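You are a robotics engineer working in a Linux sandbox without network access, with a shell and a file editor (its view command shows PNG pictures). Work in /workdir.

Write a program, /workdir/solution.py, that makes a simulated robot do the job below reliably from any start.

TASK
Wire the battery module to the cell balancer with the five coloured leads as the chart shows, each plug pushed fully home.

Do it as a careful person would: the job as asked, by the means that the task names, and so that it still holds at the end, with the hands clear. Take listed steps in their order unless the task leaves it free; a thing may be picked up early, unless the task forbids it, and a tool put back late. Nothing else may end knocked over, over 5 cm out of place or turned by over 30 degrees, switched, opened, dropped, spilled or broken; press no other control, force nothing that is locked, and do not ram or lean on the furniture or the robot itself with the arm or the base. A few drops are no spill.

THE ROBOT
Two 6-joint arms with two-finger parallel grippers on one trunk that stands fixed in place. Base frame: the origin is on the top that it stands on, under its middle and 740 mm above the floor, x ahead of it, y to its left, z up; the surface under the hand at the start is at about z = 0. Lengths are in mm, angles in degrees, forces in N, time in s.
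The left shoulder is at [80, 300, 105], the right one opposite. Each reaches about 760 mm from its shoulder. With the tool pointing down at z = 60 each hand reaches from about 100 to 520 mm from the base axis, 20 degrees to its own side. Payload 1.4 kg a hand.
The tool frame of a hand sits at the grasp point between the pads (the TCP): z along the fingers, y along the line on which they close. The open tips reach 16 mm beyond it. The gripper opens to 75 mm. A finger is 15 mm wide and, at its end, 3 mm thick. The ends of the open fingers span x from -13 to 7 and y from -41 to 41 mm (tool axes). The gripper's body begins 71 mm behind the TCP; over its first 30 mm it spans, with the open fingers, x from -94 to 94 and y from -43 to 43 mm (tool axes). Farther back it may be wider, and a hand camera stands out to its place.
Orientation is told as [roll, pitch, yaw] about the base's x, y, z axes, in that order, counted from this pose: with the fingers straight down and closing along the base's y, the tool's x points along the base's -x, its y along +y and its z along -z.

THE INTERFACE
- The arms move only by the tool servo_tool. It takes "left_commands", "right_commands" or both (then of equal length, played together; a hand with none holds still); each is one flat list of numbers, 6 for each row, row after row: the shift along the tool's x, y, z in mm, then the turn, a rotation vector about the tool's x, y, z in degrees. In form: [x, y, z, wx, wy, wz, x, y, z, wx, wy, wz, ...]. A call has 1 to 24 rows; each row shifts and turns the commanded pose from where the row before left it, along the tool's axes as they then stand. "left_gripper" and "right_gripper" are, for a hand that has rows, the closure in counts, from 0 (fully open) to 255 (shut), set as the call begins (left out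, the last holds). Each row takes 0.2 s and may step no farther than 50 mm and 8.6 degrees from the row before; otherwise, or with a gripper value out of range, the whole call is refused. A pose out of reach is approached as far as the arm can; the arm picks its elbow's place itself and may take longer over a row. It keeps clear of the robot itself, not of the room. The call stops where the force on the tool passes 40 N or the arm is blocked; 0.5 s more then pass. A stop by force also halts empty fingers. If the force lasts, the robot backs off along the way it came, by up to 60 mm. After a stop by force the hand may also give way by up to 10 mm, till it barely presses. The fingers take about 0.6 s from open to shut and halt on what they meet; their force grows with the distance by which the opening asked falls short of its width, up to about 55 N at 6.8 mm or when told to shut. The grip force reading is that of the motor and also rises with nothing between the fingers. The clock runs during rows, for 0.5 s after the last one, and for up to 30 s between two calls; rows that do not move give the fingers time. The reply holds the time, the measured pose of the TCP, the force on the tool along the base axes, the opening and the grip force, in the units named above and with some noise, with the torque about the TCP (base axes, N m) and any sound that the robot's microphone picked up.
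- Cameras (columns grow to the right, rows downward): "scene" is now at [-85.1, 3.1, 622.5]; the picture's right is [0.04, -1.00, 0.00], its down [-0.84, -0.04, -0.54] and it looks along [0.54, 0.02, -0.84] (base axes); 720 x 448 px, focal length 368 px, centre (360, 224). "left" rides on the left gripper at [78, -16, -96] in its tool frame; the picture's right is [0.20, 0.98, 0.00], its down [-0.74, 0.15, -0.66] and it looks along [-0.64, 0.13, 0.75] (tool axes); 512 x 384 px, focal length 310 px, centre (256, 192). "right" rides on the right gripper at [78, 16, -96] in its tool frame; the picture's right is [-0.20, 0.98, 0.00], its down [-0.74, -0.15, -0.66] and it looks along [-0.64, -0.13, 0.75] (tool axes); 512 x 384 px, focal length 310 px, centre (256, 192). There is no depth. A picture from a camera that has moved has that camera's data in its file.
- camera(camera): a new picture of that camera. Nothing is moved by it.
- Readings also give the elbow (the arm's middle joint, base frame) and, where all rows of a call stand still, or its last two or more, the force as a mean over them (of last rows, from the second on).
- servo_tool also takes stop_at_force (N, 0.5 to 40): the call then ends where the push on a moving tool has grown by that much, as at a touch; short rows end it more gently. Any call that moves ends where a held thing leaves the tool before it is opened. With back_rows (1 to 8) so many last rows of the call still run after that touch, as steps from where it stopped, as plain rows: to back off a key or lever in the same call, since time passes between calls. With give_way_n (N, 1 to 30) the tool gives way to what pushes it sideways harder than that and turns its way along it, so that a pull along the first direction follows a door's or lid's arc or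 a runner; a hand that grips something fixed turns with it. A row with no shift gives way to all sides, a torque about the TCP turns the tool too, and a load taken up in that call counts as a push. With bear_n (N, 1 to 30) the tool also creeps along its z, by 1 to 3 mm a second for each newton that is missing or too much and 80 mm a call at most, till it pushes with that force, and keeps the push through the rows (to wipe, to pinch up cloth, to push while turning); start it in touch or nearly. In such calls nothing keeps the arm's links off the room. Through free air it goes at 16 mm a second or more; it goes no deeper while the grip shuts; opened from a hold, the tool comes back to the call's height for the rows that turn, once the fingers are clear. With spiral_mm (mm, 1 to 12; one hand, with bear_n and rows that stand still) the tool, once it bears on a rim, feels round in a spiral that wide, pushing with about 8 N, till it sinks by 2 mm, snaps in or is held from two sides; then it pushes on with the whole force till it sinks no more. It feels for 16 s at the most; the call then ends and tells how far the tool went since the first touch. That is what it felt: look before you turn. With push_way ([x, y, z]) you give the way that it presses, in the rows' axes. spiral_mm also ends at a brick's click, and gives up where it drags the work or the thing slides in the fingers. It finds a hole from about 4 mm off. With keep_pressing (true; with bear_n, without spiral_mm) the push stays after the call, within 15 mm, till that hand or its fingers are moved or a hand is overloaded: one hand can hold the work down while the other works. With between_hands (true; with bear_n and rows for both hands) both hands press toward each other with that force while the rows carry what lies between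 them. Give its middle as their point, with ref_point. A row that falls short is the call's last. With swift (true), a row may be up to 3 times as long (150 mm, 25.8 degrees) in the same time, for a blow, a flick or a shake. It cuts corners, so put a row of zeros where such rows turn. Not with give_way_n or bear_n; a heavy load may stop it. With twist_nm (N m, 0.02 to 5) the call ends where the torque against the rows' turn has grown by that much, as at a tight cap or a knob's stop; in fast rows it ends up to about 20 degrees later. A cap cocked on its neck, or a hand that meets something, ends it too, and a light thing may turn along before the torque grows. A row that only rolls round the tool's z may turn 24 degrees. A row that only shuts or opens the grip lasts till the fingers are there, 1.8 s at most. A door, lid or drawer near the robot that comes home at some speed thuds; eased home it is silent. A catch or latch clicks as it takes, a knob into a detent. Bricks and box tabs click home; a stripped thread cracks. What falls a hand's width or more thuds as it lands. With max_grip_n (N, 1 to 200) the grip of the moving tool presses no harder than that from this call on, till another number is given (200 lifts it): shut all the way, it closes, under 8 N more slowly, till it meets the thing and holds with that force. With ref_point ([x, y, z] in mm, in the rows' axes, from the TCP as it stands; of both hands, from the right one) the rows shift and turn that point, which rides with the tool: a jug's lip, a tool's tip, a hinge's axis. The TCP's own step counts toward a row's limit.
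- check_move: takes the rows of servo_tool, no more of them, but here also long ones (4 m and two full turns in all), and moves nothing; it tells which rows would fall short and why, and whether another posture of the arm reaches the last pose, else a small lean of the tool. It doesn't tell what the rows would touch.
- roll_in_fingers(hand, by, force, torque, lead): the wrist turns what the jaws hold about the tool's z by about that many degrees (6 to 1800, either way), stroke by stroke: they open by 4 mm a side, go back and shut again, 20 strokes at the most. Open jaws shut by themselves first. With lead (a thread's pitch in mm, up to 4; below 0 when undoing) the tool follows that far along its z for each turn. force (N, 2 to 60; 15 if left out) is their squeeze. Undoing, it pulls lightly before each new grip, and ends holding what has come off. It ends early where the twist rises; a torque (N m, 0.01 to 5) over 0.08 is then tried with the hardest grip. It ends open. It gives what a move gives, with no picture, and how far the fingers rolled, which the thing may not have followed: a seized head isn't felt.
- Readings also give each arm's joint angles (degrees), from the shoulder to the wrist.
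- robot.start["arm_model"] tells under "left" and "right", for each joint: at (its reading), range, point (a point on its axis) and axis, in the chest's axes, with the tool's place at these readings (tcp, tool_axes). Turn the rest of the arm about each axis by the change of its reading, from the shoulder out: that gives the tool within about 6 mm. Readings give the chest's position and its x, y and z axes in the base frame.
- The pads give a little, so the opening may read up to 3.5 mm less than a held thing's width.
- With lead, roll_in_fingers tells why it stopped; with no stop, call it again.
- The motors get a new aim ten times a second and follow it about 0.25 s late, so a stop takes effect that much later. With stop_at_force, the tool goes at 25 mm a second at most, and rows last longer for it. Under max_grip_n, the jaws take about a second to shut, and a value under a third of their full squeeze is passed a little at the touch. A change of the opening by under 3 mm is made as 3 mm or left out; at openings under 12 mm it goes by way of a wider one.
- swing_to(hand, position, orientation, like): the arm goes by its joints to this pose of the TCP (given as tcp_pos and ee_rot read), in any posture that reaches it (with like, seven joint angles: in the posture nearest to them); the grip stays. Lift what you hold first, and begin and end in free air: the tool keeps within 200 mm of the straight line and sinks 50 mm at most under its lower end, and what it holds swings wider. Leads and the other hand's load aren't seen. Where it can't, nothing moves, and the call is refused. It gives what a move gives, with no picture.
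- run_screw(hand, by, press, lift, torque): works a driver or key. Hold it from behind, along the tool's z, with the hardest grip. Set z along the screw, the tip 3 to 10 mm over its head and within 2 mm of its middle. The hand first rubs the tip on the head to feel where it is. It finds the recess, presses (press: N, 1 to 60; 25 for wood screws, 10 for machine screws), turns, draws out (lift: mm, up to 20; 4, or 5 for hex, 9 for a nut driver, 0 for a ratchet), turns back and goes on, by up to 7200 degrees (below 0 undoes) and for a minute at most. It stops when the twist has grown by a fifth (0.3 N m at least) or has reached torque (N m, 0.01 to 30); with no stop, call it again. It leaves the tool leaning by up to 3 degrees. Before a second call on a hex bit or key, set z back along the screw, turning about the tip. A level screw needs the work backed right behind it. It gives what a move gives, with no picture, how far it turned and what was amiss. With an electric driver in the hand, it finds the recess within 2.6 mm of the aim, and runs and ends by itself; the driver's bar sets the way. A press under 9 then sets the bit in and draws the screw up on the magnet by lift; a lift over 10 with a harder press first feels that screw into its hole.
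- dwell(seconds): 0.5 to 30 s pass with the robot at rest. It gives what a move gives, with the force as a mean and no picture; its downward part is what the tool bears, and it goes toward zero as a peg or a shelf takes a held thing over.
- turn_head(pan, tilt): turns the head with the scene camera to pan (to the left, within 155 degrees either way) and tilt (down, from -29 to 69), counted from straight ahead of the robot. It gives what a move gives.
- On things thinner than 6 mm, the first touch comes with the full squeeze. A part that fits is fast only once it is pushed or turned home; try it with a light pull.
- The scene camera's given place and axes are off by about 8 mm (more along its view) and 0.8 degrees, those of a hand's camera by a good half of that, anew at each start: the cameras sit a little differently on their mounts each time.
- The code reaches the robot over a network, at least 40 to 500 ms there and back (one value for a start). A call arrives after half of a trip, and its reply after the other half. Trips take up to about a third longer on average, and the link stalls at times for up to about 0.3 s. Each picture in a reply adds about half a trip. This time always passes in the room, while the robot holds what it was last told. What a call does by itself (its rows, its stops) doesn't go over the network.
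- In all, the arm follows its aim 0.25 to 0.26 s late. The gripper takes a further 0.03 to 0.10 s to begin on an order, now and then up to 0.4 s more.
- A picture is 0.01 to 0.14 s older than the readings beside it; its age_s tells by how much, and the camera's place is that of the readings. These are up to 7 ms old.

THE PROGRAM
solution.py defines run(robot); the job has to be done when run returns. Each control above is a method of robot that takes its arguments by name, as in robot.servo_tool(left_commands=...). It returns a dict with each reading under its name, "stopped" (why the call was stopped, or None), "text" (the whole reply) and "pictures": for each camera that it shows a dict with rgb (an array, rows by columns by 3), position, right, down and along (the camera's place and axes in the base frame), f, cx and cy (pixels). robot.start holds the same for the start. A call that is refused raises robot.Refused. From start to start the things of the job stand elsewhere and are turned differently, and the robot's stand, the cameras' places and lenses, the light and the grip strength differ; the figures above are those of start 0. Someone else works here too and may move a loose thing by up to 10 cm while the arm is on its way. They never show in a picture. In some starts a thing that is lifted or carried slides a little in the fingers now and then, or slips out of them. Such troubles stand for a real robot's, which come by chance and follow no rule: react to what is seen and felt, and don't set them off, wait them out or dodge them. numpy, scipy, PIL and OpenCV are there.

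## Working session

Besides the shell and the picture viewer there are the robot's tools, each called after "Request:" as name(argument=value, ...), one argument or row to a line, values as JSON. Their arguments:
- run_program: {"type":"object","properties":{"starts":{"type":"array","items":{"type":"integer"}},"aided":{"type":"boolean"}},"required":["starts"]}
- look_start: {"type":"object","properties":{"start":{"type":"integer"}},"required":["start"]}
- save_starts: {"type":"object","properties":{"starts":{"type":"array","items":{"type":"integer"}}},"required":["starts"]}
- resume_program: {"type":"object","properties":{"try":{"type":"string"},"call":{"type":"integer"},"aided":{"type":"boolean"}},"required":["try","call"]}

Start 0 reads:
time: 0.0
left_tcp_pos: [398.4, 294.9, 115.4]
left_ee_rot: [-0.6, 0.4, 0.1]
left_contact_force: [-0.2, 0.1, 0.0]
left_wrist_torque: [-0.02, -0.02, 0.01]
left_width: 74.9
left_finger_force: 0.1
left_joint angles: [0.5, 25.1, 0.0, 76.1, 79.1, 89.4, 0.6]
left_elbow: [192.0, 299.1, 344.1]
right_tcp_pos: [400.3, -294.8, 120.2]
right_ee_rot: [0.7, 0.6, -0.1]
right_contact_force: [-0.2, 0.1, -0.7]
right_wrist_torque: [-0.01, -0.04, -0.01]
right_width: 74.9
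right_finger_force: 0.1
right_joint angles: [0.5, 25.9, 0.0, 73.8, 80.9, 89.3, 0.6]
right_elbow: [195.0, -299.0, 342.1]
chest position: [-0.3, -0.0, 105.1]
chest axes: [[1.0, 0.0, 0.0], [0.0, 1.0, 0.0], [0.0, 0.0, 1.0]]
head pan, tilt: [2.4, 57.6]
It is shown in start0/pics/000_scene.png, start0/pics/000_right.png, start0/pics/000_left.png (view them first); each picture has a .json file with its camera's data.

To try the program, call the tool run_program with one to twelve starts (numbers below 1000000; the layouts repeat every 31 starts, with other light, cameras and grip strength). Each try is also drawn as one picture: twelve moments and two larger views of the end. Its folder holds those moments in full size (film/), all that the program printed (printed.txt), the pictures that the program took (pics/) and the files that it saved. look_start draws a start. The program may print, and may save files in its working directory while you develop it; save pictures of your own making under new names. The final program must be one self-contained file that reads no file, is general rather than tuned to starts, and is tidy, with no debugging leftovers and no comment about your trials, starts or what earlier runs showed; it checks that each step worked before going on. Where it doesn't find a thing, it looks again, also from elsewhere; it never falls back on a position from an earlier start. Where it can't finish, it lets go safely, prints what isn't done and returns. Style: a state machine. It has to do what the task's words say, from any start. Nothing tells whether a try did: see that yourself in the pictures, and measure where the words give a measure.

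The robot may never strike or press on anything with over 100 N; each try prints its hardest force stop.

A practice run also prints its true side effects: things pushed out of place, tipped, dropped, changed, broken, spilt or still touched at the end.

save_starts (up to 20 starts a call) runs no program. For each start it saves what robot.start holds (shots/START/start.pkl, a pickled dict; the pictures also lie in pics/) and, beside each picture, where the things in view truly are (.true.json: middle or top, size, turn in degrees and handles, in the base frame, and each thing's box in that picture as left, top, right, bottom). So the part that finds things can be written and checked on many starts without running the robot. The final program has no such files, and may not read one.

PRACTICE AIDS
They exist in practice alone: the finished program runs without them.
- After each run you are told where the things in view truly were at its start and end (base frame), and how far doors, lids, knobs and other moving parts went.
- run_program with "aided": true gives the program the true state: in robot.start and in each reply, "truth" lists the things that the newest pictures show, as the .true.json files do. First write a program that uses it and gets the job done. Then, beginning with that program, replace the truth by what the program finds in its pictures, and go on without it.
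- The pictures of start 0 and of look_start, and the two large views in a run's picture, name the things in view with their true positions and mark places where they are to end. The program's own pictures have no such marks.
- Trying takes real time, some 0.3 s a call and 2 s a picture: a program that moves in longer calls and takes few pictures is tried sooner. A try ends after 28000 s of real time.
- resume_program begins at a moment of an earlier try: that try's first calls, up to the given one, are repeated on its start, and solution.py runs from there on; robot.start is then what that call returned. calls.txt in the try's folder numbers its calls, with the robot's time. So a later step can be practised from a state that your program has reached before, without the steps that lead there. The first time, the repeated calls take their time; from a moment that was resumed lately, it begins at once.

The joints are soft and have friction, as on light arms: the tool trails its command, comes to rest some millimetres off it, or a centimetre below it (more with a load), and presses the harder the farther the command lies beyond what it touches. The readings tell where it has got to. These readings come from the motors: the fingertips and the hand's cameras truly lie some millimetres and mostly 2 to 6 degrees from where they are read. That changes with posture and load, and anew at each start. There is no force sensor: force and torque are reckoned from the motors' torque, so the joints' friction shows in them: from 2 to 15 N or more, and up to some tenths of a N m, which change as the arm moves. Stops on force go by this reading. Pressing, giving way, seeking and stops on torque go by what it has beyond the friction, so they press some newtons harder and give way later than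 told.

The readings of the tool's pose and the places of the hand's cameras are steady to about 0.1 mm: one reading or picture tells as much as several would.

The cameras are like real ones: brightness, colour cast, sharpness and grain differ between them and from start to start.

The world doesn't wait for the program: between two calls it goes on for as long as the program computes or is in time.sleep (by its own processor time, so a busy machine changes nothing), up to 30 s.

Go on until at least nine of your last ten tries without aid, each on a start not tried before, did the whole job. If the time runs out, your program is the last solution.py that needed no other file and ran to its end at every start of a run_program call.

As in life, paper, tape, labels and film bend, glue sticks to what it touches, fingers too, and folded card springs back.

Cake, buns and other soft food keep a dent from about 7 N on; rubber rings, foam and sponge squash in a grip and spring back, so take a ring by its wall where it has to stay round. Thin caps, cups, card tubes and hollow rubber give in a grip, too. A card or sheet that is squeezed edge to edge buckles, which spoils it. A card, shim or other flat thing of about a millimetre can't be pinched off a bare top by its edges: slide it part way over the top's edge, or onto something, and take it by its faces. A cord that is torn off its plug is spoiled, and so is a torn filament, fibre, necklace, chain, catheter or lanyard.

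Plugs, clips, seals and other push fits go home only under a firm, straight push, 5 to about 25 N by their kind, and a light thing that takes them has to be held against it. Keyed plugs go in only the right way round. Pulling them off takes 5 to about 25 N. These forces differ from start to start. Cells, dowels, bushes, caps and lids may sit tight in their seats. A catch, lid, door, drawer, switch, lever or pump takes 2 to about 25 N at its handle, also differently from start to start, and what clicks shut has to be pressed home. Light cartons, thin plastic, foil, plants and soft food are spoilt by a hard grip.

```bash
cd /workdir; ls -laR . | head -50; cat start0/pics/*.json; nproc; free -g; python3 -c "import cv2, scipy, numpy, PIL; print(cv2.__version__, scipy.__version__, numpy.__version__, PIL.__version__)"; python3 --version
```

```text
.:
total 16
drwxr-xr-x  4 agent agent 4096 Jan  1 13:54 .
drwxr-xr-x 22 root  root  4096 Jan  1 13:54 ..
drwxr-xr-x  2 agent agent 4096 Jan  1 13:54 pics
drwxr-xr-x  3 agent agent 4096 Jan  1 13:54 start0

./pics:
total 8
drwxr-xr-x 2 agent agent 4096 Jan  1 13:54 .
drwxr-xr-x 4 agent agent 4096 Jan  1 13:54 ..

./start0:
total 12
drwxr-xr-x 3 agent agent 4096 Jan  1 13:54 .
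drwxr-xr-x 4 agent agent 4096 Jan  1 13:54 ..
drwxr-xr-x 2 agent agent 4096 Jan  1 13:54 pics

./start0/pics:
total 960
drwxr-xr-x 2 agent agent   4096 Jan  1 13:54 .
drwxr-xr-x 3 agent agent   4096 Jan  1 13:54 ..
-rw-r--r-- 1 agent agent    194 Jan  1  1970 000_left.json
-rw-r--r-- 1 agent agent 260309 Jan  1  1970 000_left.png
-rw-r--r-- 1 agent agent    197 Jan  1  1970 000_right.json
-rw-r--r-- 1 agent agent 272189 Jan  1  1970 000_right.png
-rw-r--r-- 1 agent agent    193 Jan  1  1970 000_scene.json
-rw-r--r-- 1 agent agent 424528 Jan  1  1970 000_scene.png
{"position": [320.4, 279.4, 212.7], "right": [-0.2059, 0.9785, -0.01], "down": [0.7423, 0.1629, 0.6499], "along": [0.6376, 0.1264, -0.7599], "f": 309.9, "cx": 256.0, "cy": 192.0, "age_s": 0.034}{"position": [323.0, -279.1, 216.4], "right": [0.2027, 0.9792, 0.0088], "down": [0.7462, -0.1602, 0.6461], "along": [0.6341, -0.1244, -0.7632], "f": 309.9, "cx": 256.0, "cy": 192.0, "age_s": 0.044}{"position": [-85.1, 3.1, 622.5], "right": [0.0417, -0.9991, 0.0], "down": [-0.8436, -0.0352, -0.5358], "along": [0.5354, 0.0223, -0.8443], "f": 367.9, "cx": 360.0, "cy": 224.0, "age_s": 0.029}2
               total        used        free      shared  buff/cache   available
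Mem:               3           0           3           0           0           3
Swap:              0           0           0
4.12.0 1.16.1 2.3.5 12.3.0
Python 3.13.15
```

View /workdir/start0/pics/000_scene.png

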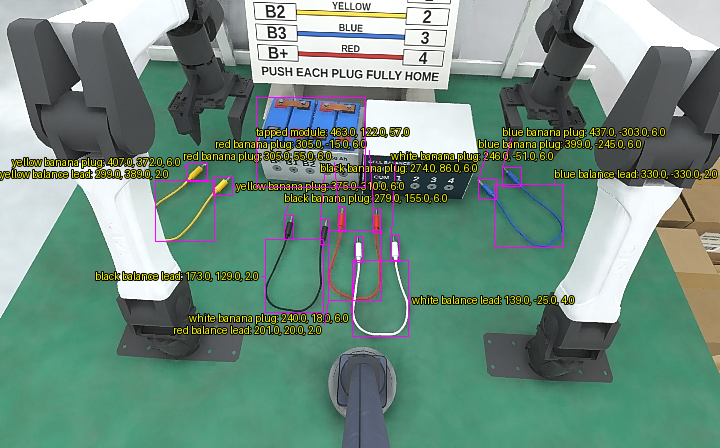

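View /workdir/start0/pics/000_right.png

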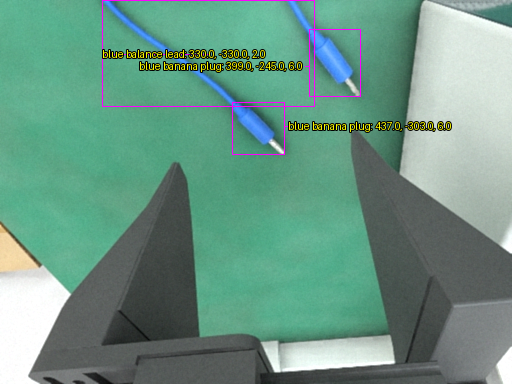

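View /workdir/start0/pics/000_left.png

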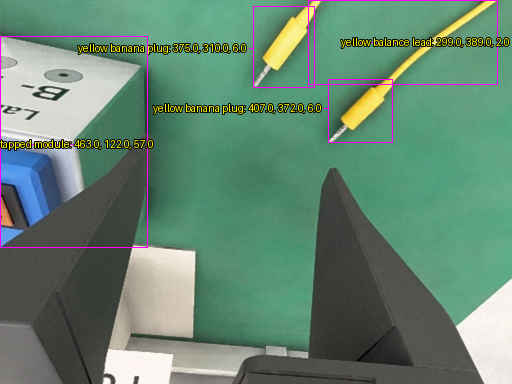

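Request:
save_starts(
  starts=[0,1,2,3,4,5,6,7,8,9,10,11,12,13,14,15,16,17,18,19],
)

```text
shots/0: start.pkl, pics/000_scene.true.json, pics/000_right.true.json, pics/000_left.true.json
shots/1: start.pkl, pics/000_scene.true.json, pics/000_right.true.json, pics/000_left.true.json
shots/2: start.pkl, pics/000_scene.true.json, pics/000_right.true.json, pics/000_left.true.json
shots/3: start.pkl, pics/000_scene.true.json, pics/000_right.true.json, pics/000_left.true.json
shots/4: start.pkl, pics/000_scene.true.json, pics/000_right.true.json, pics/000_left.true.json
shots/5: start.pkl, pics/000_scene.true.json, pics/000_right.true.json, pics/000_left.true.json
shots/6: start.pkl, pics/000_scene.true.json, pics/000_right.true.json, pics/000_left.true.json
shots/7: start.pkl, pics/000_scene.true.json, pics/000_right.true.json, pics/000_left.true.json
shots/8: start.pkl, pics/000_scene.true.json, pics/000_right.true.json, pics/000_left.true.json
shots/9: start.pkl, pics/000_scene.true.json, pics/000_right.true.json, pics/000_left.true.json
shots/10: start.pkl, pics/000_scene.true.json, pics/000_right.true.json, pics/000_left.true.json
shots/11: start.pkl, pics/000_scene.true.json, pics/000_right.true.json, pics/000_left.true.json
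shots/12: start.pkl, pics/000_scene.true.json, pics/000_right.true.json, pics/000_left.true.json
shots/13: start.pkl, pics/000_scene.true.json, pics/000_right.true.json, pics/000_left.true.json
shots/14: start.pkl, pics/000_scene.true.json, pics/000_right.true.json, pics/000_left.true.json
shots/15: start.pkl, pics/000_scene.true.json, pics/000_right.true.json, pics/000_left.true.json
shots/16: start.pkl, pics/000_scene.true.json, pics/000_right.true.json, pics/000_left.true.json
shots/17: start.pkl, pics/000_scene.true.json, pics/000_right.true.json, pics/000_left.true.json
shots/18: start.pkl, pics/000_scene.true.json, pics/000_right.true.json, pics/000_left.true.json
shots/19: start.pkl, pics/000_scene.true.json, pics/000_right.true.json, pics/000_left.true.json
```

```bash
cd /workdir; ls shots/0 shots/0/pics; cat shots/0/pics/000_scene.true.json; echo; python3 -c "
import pickle
d=pickle.load(open('shots/0/start.pkl','rb'))
for k,v in d.items():
    if k=='pictures':
        for c,p in v.items(): print(c,{a:(b if a!='rgb' else b.shape) for a,b in p.items()})
    else: print(k,repr(v))
"
```

```text
shots/0:
pics
start.pkl

shots/0/pics:
000_left.json
000_left.png
000_left.true.json
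000_right.json
000_right.png
000_right.true.json
000_scene.json
000_scene.png
000_scene.true.json
{"time_s": 0.0, "things": [{"name": "black balance lead", "centre": [173.0, 129.0, 2.0], "corners": [[119.0, 102.0, 2.0], [248.0, 88.0, 6.0], [254.0, 158.0, 6.0], [131.0, 170.0, 2.0]], "top_z": 6.0, "box": [265, 239, 323, 312]}, {"name": "black banana plug", "centre": [279.0, 155.0, 6.0], "size": [12.0, 12.0, 55.0], "yaw": -95.0, "tilt": 90, "foot_top_z": [0.0, 12.0], "box": [284, 215, 293, 239]}, {"name": "black banana plug", "centre": [274.0, 86.0, 6.0], "size": [12.0, 12.0, 55.0], "yaw": -95.0, "tilt": 90, "foot_top_z": [0.0, 12.0], "box": [320, 219, 328, 244]}, {"name": "white balance lead", "centre": [139.0, -25.0, 4.0], "corners": [[91.0, 9.0, 5.0], [90.0, -61.0, 2.0], [220.0, -53.0, 6.0], [214.0, 16.0, 6.0]], "top_z": 6.0, "box": [352, 260, 408, 336]}, {"name": "white banana plug", "centre": [240.0, 18.0, 6.0], "size": [12.0, 12.0, 55.0], "yaw": -85.0, "tilt": 90, "foot_top_z": [-1.0, 13.0], "box": [355, 236, 362, 262]}, {"name": "white banana plug", "centre": [246.0, -51.0, 6.0], "size": [12.0, 12.0, 55.0], "yaw": -85.0, "tilt": 90, "foot_top_z": [0.0, 12.0], "box": [391, 235, 399, 261]}, {"name": "yellow balance lead", "centre": [299.0, 389.0, 2.0], "corners": [[241.0, 376.0, 2.0], [353.0, 322.0, 6.0], [385.0, 384.0, 6.0], [269.0, 438.0, 2.0]], "top_z": 6.0, "box": [155, 180, 214, 241]}, {"name": "yellow banana plug", "centre": [407.0, 372.0, 6.0], "size": [12.0, 12.0, 55.0], "yaw": -117.0, "tilt": 90, "foot_top_z": [0.0, 12.0], "box": [187, 163, 207, 181]}, {"name": "yellow banana plug", "centre": [375.0, 310.0, 6.0], "size": [12.0, 12.0, 55.0], "yaw": -117.0, "tilt": 90, "foot_top_z": [0.0, 12.0], "box": [213, 176, 232, 195]}, {"name": "blue balance lead", "centre":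 [330.0, -330.0, 2.0], "corners": [[269.0, -332.0, 2.0], [313.0, -386.0, 2.0], [415.0, -317.0, 6.0], [377.0, -258.0, 6.0]], "top_z": 6.0, "box": [494, 184, 563, 247]}, {"name": "blue banana plug", "centre": [399.0, -245.0, 6.0], "size": [12.0, 12.0, 55.0], "yaw": -57.0, "tilt": 90, "foot_top_z": [0.0, 12.0], "box": [478, 179, 496, 199]}, {"name": "blue banana plug", "centre": [437.0, -303.0, 6.0], "size": [12.0, 12.0, 55.0], "yaw": -57.0, "tilt": 90, "foot_top_z": [0.0, 12.0], "box": [502, 167, 521, 186]}, {"name": "red balance lead", "centre": [201.0, 20.0, 2.0], "corners": [[157.0, 56.0, 2.0], [148.0, -13.0, 2.0], [280.0, -15.0, 6.0], [280.0, 55.0, 6.0]], "top_z": 6.0, "box": [328, 230, 381, 300]}, {"name": "red banana plug", "centre": [305.0, 55.0, 6.0], "size": [12.0, 12.0, 55.0], "yaw": -90.0, "tilt": 90, "foot_top_z": [0.0, 12.0], "box": [338, 207, 345, 231]}, {"name": "red banana plug", "centre": [305.0, -15.0, 6.0], "size": [12.0, 12.0, 55.0], "yaw": -90.0, "tilt": 90, "foot_top_z": [0.0, 12.0], "box": [373, 209, 380, 233]}, {"name": "tapped module", "centre": [463.0, 122.0, 57.0], "size": [200.0, 135.0, 114.0], "yaw": -93.0, "tilt": 0, "foot_top_z": [0.0, 114.0], "box": [256, 97, 365, 187]}]}
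stopped None
text 'time: 0.0\nleft_tcp_pos: [398.4, 294.9, 115.4]\nleft_ee_rot: [-0.6, 0.4, 0.1]\nleft_contact_force: [-0.2, 0.1, 0.0]\nleft_wrist_torque: [-0.02, -0.02, 0.01]\nleft_width: 74.9\nleft_finger_force: 0.1\nleft_joint angles: [0.5, 25.1, 0.0, 76.1, 79.1, 89.4, 0.6]\nleft_elbow: [192.0, 299.1, 344.1]\nright_tcp_pos: [400.3, -294.8, 120.2]\nright_ee_rot: [0.7, 0.6, -0.1]\nright_contact_force: [-0.2, 0.1, -0.7]\nright_wrist_torque: [-0.01, -0.04, -0.01]\nright_width: 74.9\nright_finger_force: 0.1\nright_joint angles: [0.5, 25.9, 0.0, 73.8, 80.9, 89.3, 0.6]\nright_elbow: [195.0, -299.0, 342.1]\nchest position: [-0.3, -0.0, 105.1]\nchest axes: [[1.0, 0.0, 0.0], [0.0, 1.0, 0.0], [0.0, 0.0, 1.0]]\nhead pan, tilt: [2.4, 57.6]'
time 0.0
left_tcp_pos [398.4, 294.9, 115.4]
left_ee_rot [-0.6, 0.4, 0.1]
left_contact_force [-0.2, 0.1, 0.0]
left_wrist_torque [-0.02, -0.02, 0.01]
left_width 74.9
left_finger_force 0.1
left_joint angles [0.5, 25.1, 0.0, 76.1, 79.1, 89.4, 0.6]
left_elbow [192.0, 299.1, 344.1]
right_tcp_pos [400.3, -294.8, 120.2]
right_ee_rot [0.7, 0.6, -0.1]
right_contact_force [-0.2, 0.1, -0.7]
right_wrist_torque [-0.01, -0.04, -0.01]
right_width 74.9
right_finger_force 0.1
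right_joint angles [0.5, 25.9, 0.0, 73.8, 80.9, 89.3, 0.6]
right_elbow [195.0, -299.0, 342.1]
chest position [-0.3, -0.0, 105.1]
chest axes [[1.0, 0.0, 0.0], [0.0, 1.0, 0.0], [0.0, 0.0, 1.0]]
head pan, tilt [2.4, 57.6]
scene {'position': array([-85.1,   3.1, 622.5]), 'right': array([ 0.0417, -0.9991,  0.    ]), 'down': array([-0.8436, -0.0352, -0.5358]), 'along': array([ 0.5354,  0.0223, -0.8443]), 'f': 367.9, 'cx': 360.0, 'cy': 224.0, 'age_s': 0.029, 'rgb': (448, 720, 3)}
right {'position': array([ 323. , -279.1,  216.4]), 'right': array([0.2027, 0.9792, 0.0088]), 'down': array([ 0.7462, -0.1602,  0.6461]), 'along': array([ 0.6341, -0.1244, -0.7632]), 'f': 309.9, 'cx': 256.0, 'cy': 192.0, 'age_s': 0.044, 'rgb': (384, 512, 3)}
left {'position': array([320.4, 279.4, 212.7]), 'right': array([-0.2059,  0.9785, -0.01  ]), 'down': array([0.7423, 0.1629, 0.6499]), 'along': array([ 0.6376,  0.1264, -0.7599]), 'f': 309.9, 'cx': 256.0, 'cy': 192.0, 'age_s': 0.034, 'rgb': (384, 512, 3)}
arm_model {'left': {'at': [0.49, 25.08, 0.0, 76.13, 79.14, 89.35, 0.59], 'range': [[-148.0, 173.0], [-88.0, 118.0], [0.0, 0.0], [2.0, 175.0], [-88.0, 88.0], [2.0, 178.0], [-118.0, 118.0]], 'point': [[60.0, 300.0, -40.9], [80.0, 299.8, 0.0], [80.0, 299.8, 0.0], [191.9, 298.9, 239.1], [443.9, 296.7, 250.4], [482.9, 296.4, 176.1], [443.2, 296.3, 141.1]], 'axis': [[0.0, 0.0, -1.0], [0.0085, 1.0, 0.0], [0.0, 0.0, 0.0], [0.0085, 1.0, 0.0], [0.0085, 1.0, 0.0], [0.9999, -0.0085, -0.006], [0.0061, 0.0113, 0.9999]], 'slides': [False, False, False, False, False, False, False], 'tcp': [398.4, 294.8, 10.4], 'tool_axes': [[-1.0, -0.0017, 0.0061], [-0.0018, 0.9999, -0.0112], [-0.0061, -0.0113, -0.9999]]}, 'right': {'at': [0.48, 25.93, 0.0, 73.84, 80.85, 89.34, 0.55], 'range': [[-148.0, 173.0], [-88.0, 118.0], [0.0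, 0.0], [2.0, 175.0], [-88.0, 88.0], [2.0, 178.0], [-118.0, 118.0]], 'point': [[60.0, -300.0, -40.9], [80.0, -299.8, 0.0], [80.0, -299.8, 0.0], [195.5, -298.8, 237.4], [447.1, -296.7, 255.0], [485.8, -296.4, 180.5], [445.9, -296.4, 145.7]], 'axis': [[0.0, 0.0, 1.0], [-0.0084, 1.0, 0.0], [0.0, 0.0, 0.0], [-0.0084, 1.0, 0.0], [-0.0084, 1.0, 0.0], [-0.9999, -0.0084, 0.0109], [-0.011, 0.0115, -0.9999]], 'slides': [False, False, False, False, False, False, False], 'tcp': [400.4, -294.8, 15.2], 'tool_axes': [[-0.9999, 0.0013, 0.0111], [0.0014, 0.9999, 0.0115], [-0.011, 0.0115, -0.9999]]}}
```

```bash
cd /workdir; mkdir -p tmp; cat > tools_m.py <<'E'
import cv2, numpy as np, sys
def montage(files, cols, out, scale=1.0, labels=None):
    ims=[cv2.imread(f) if isinstance(f,str) else f for f in files]
    ims=[cv2.resize(i,None,fx=scale,fy=scale,interpolation=cv2.INTER_CUBIC if scale>1 else cv2.INTER_AREA) for i in ims]
    h=max(i.shape[0] for i in ims); w=max(i.shape[1] for i in ims)
    rows=(len(ims)+cols-1)//cols
    M=np.zeros((rows*h,cols*w,3),np.uint8)
    for k,i in enumerate(ims):
        i=i.copy()
        if labels: cv2.putText(i,str(labels[k]),(5,18),cv2.FONT_HERSHEY_SIMPLEX,0.55,(255,0,255),2)
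        M[k//cols*h:k//cols*h+i.shape[0],k%cols*w:k%cols*w+i.shape[1]]=i
    cv2.imwrite(out,M)
E
python3 -c "
from tools_m import *
montage([f'shots/{i}/pics/000_scene.png' for i in range(0,6)],2,'tmp/a.png',1,list(range(6)))
montage([f'shots/{i}/pics/000_scene.png' for i in range(6,12)],2,'tmp/b.png',1,list(range(6,12)))
montage([cv2.imread('shots/0/pics/000_scene.png')[0:240,220:520]],1,'tmp/c.png',4)
"
```

```text
(no output)
```

View /workdir/tmp/a.png

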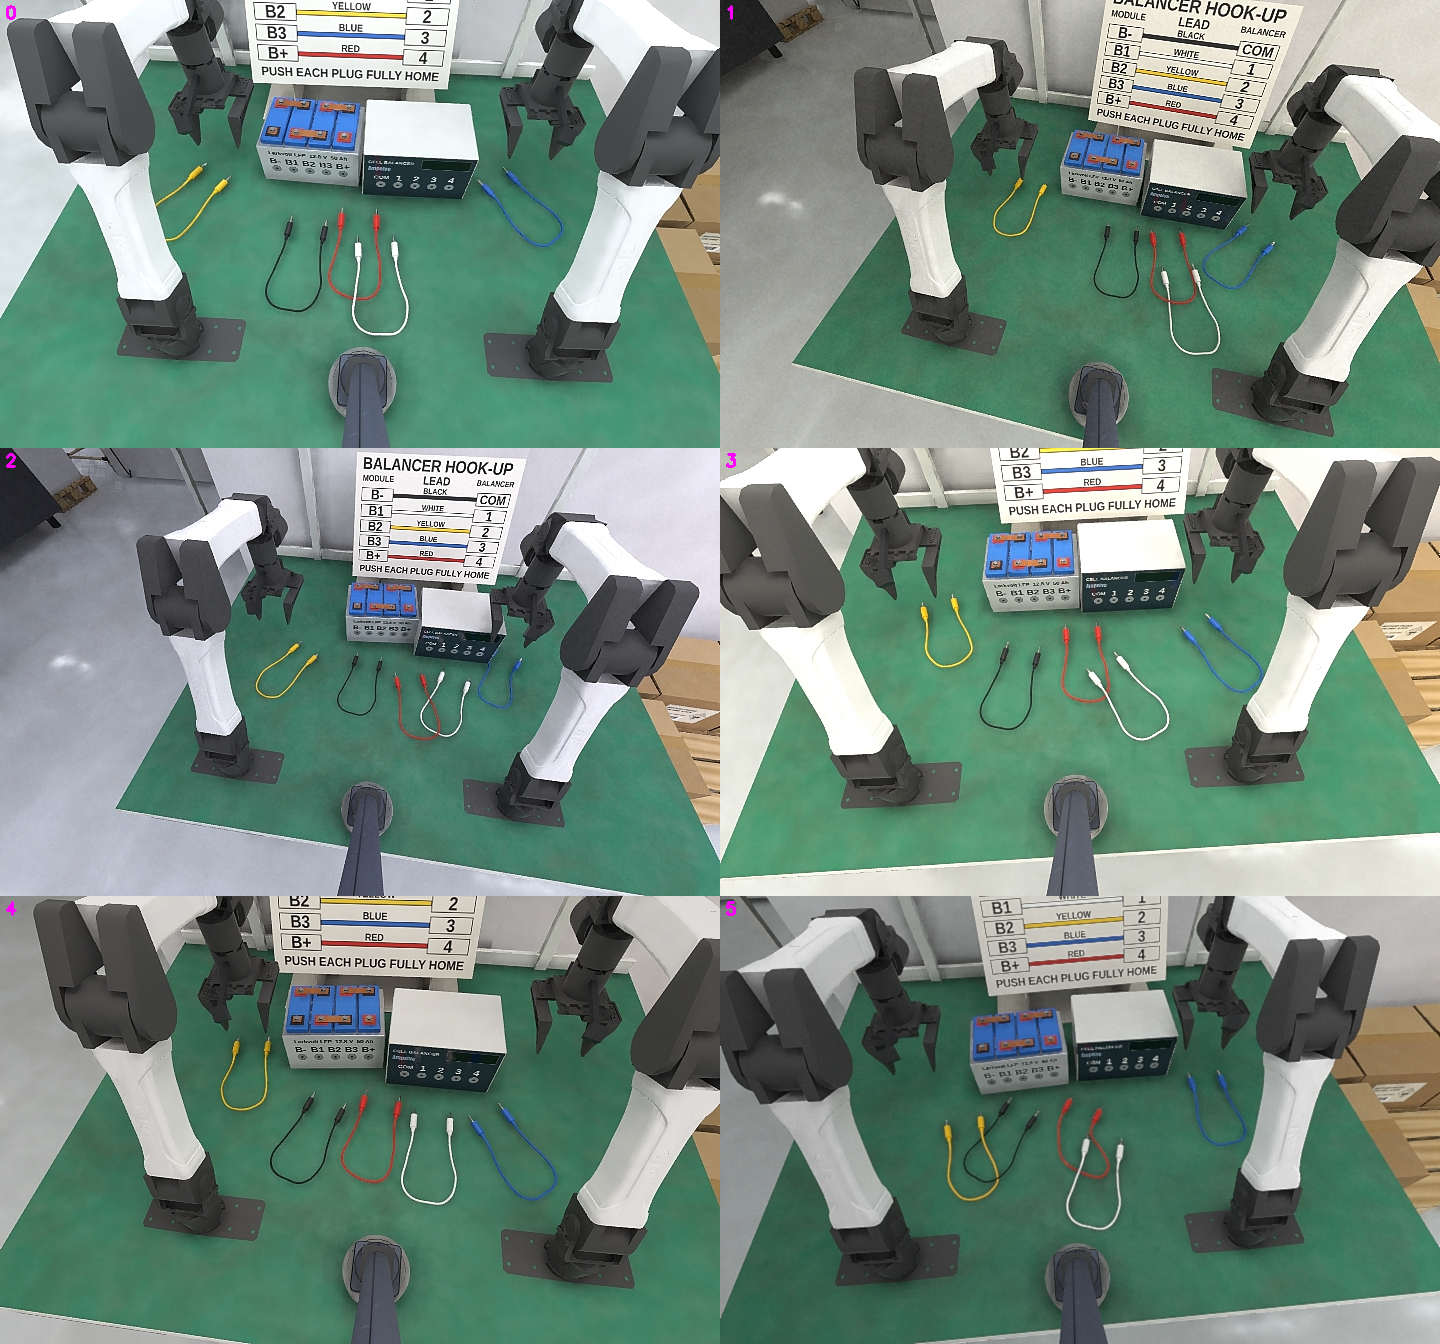

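View /workdir/tmp/c.png

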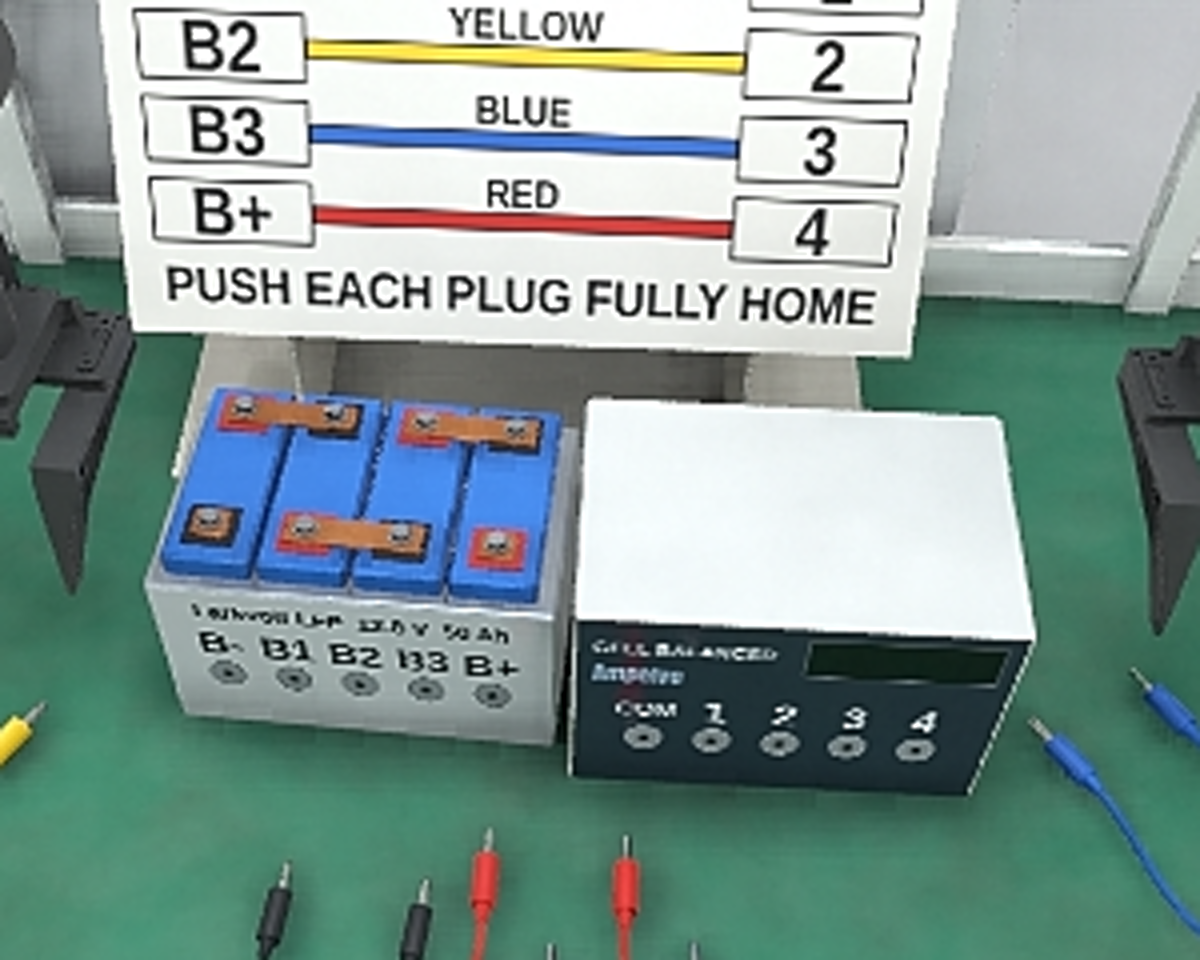

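Request:
save_starts(
  starts=[20,21,22,23,24,25,26,27,28,29,30,31,32,33,34,35,36,37,38,39],
)

```text
shots/20: start.pkl, pics/000_scene.true.json, pics/000_right.true.json, pics/000_left.true.json
shots/21: start.pkl, pics/000_scene.true.json, pics/000_right.true.json, pics/000_left.true.json
shots/22: start.pkl, pics/000_scene.true.json, pics/000_right.true.json, pics/000_left.true.json
shots/23: start.pkl, pics/000_scene.true.json, pics/000_right.true.json, pics/000_left.true.json
shots/24: start.pkl, pics/000_scene.true.json, pics/000_right.true.json, pics/000_left.true.json
shots/25: start.pkl, pics/000_scene.true.json, pics/000_right.true.json, pics/000_left.true.json
shots/26: start.pkl, pics/000_scene.true.json, pics/000_right.true.json, pics/000_left.true.json
shots/27: start.pkl, pics/000_scene.true.json, pics/000_right.true.json, pics/000_left.true.json
shots/28: start.pkl, pics/000_scene.true.json, pics/000_right.true.json, pics/000_left.true.json
shots/29: start.pkl, pics/000_scene.true.json, pics/000_right.true.json, pics/000_left.true.json
shots/30: start.pkl, pics/000_scene.true.json, pics/000_right.true.json, pics/000_left.true.json
shots/31: start.pkl, pics/000_scene.true.json, pics/000_right.true.json, pics/000_left.true.json
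shots/32: start.pkl, pics/000_scene.true.json, pics/000_right.true.json, pics/000_left.true.json
shots/33: start.pkl, pics/000_scene.true.json, pics/000_right.true.json, pics/000_left.true.json
shots/34: start.pkl, pics/000_scene.true.json, pics/000_right.true.json, pics/000_left.true.json
shots/35: start.pkl, pics/000_scene.true.json, pics/000_right.true.json, pics/000_left.true.json
shots/36: start.pkl, pics/000_scene.true.json, pics/000_right.true.json, pics/000_left.true.json
shots/37: start.pkl, pics/000_scene.true.json, pics/000_right.true.json, pics/000_left.true.json
shots/38: start.pkl, pics/000_scene.true.json, pics/000_right.true.json, pics/000_left.true.json
shots/39: start.pkl, pics/000_scene.true.json, pics/000_right.true.json, pics/000_left.true.json
```

View /workdir/tmp/b.png

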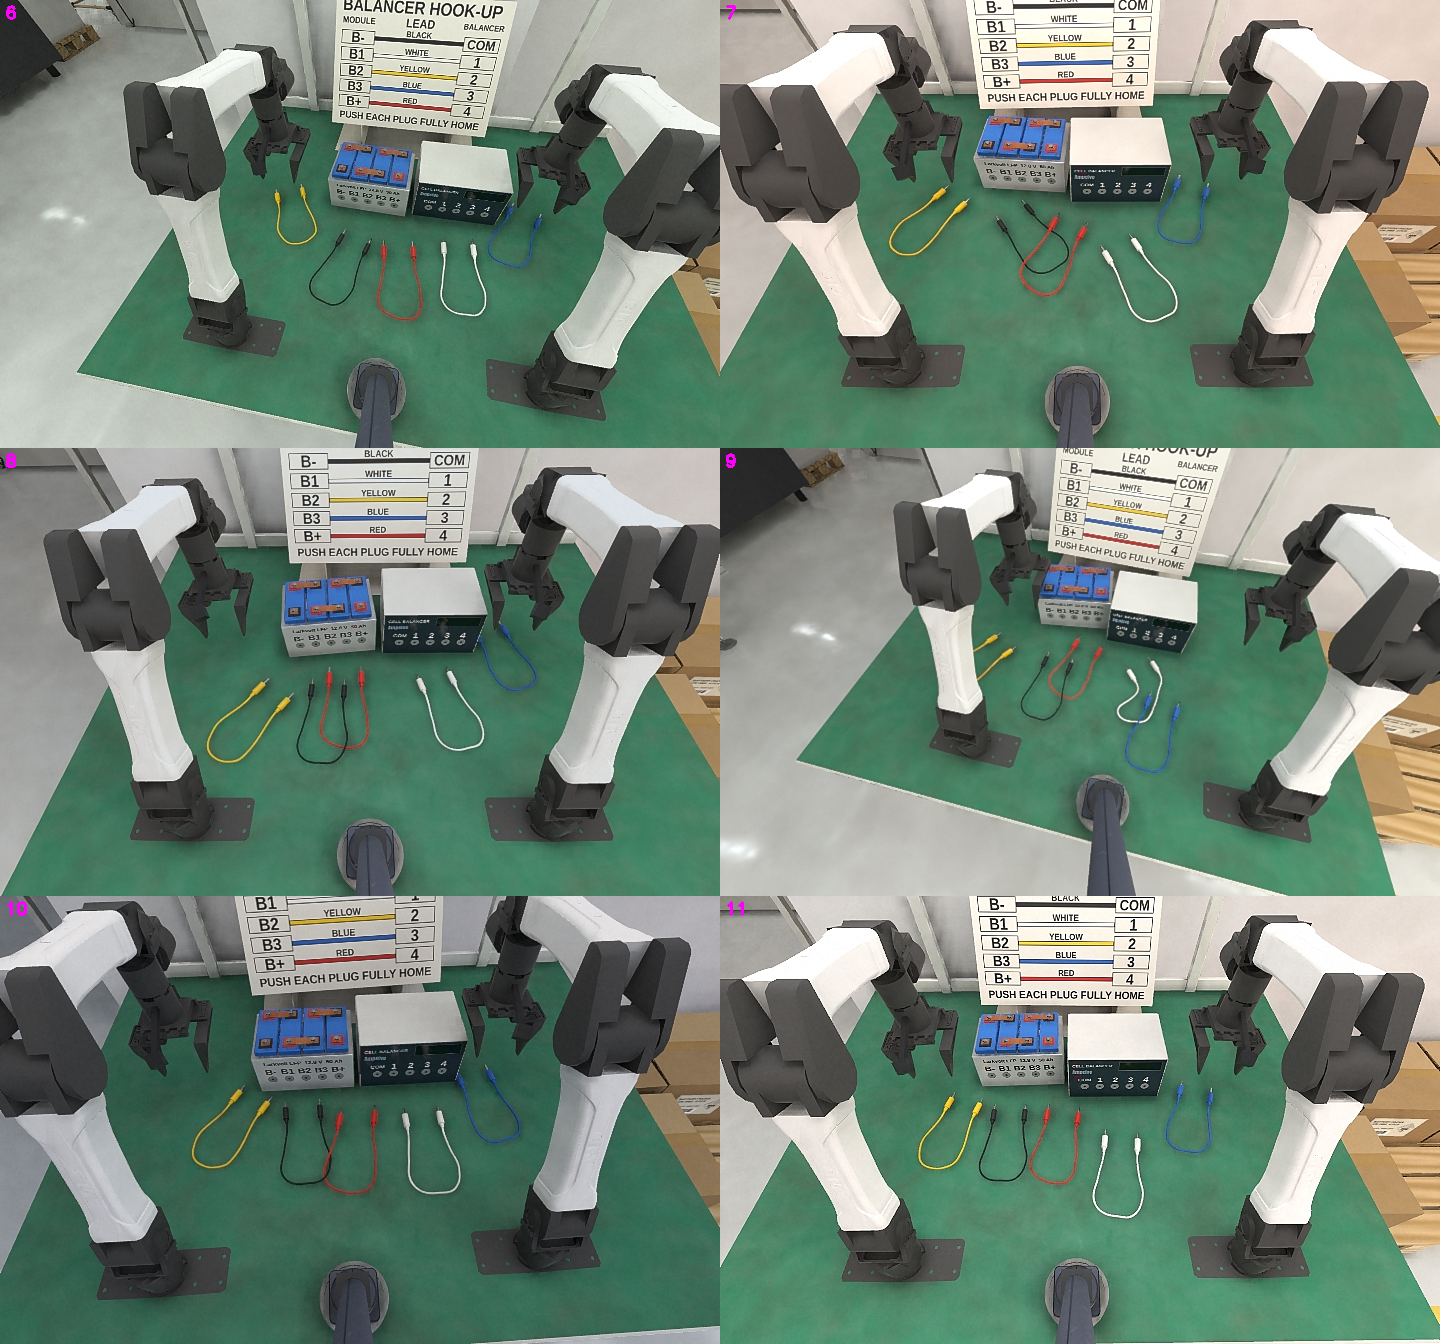

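```bash
cd /workdir; python3 -c "
import json,pickle
import numpy as np
for s in range(40):
    T=json.load(open(f'shots/{s}/pics/000_scene.true.json'))['things']
    d=pickle.load(open(f'shots/{s}/start.pkl','rb'))
    o=[]
    for t in T:
        if 'plug' in t['name']: o.append('%s(%d,%d,%d|%d)'%(t['name'][:3],*t['centre'],t['yaw']+90))
        elif 'lead' not in t['name']: o.append('%s%s %s'%(t['name'][:6],[int(v) for v in t['centre']],t['yaw']+90))
    print(s,int(d['scene']['f']),' '.join(o[-1:]+o[:-1]))
"
python3 -c "
from tools_m import *
montage([cv2.imread(f'shots/{i}/pics/000_scene.png')[0:380,130:610] for i in range(12,24)],4,'tmp/a.png',1,list(range(12,24)))
montage([cv2.imread(f'shots/{i}/pics/000_scene.png')[0:380,130:610] for i in range(24,32)],4,'tmp/b.png',1,list(range(24,32)))
"
```

```text
Traceback (most recent call last):
  File "<string>", line 11, in <module>
    print(s,int(d['scene']['f']),' '.join(o[-1:]+o[:-1]))
                ~^^^^^^^^^
KeyError: 'scene'
```

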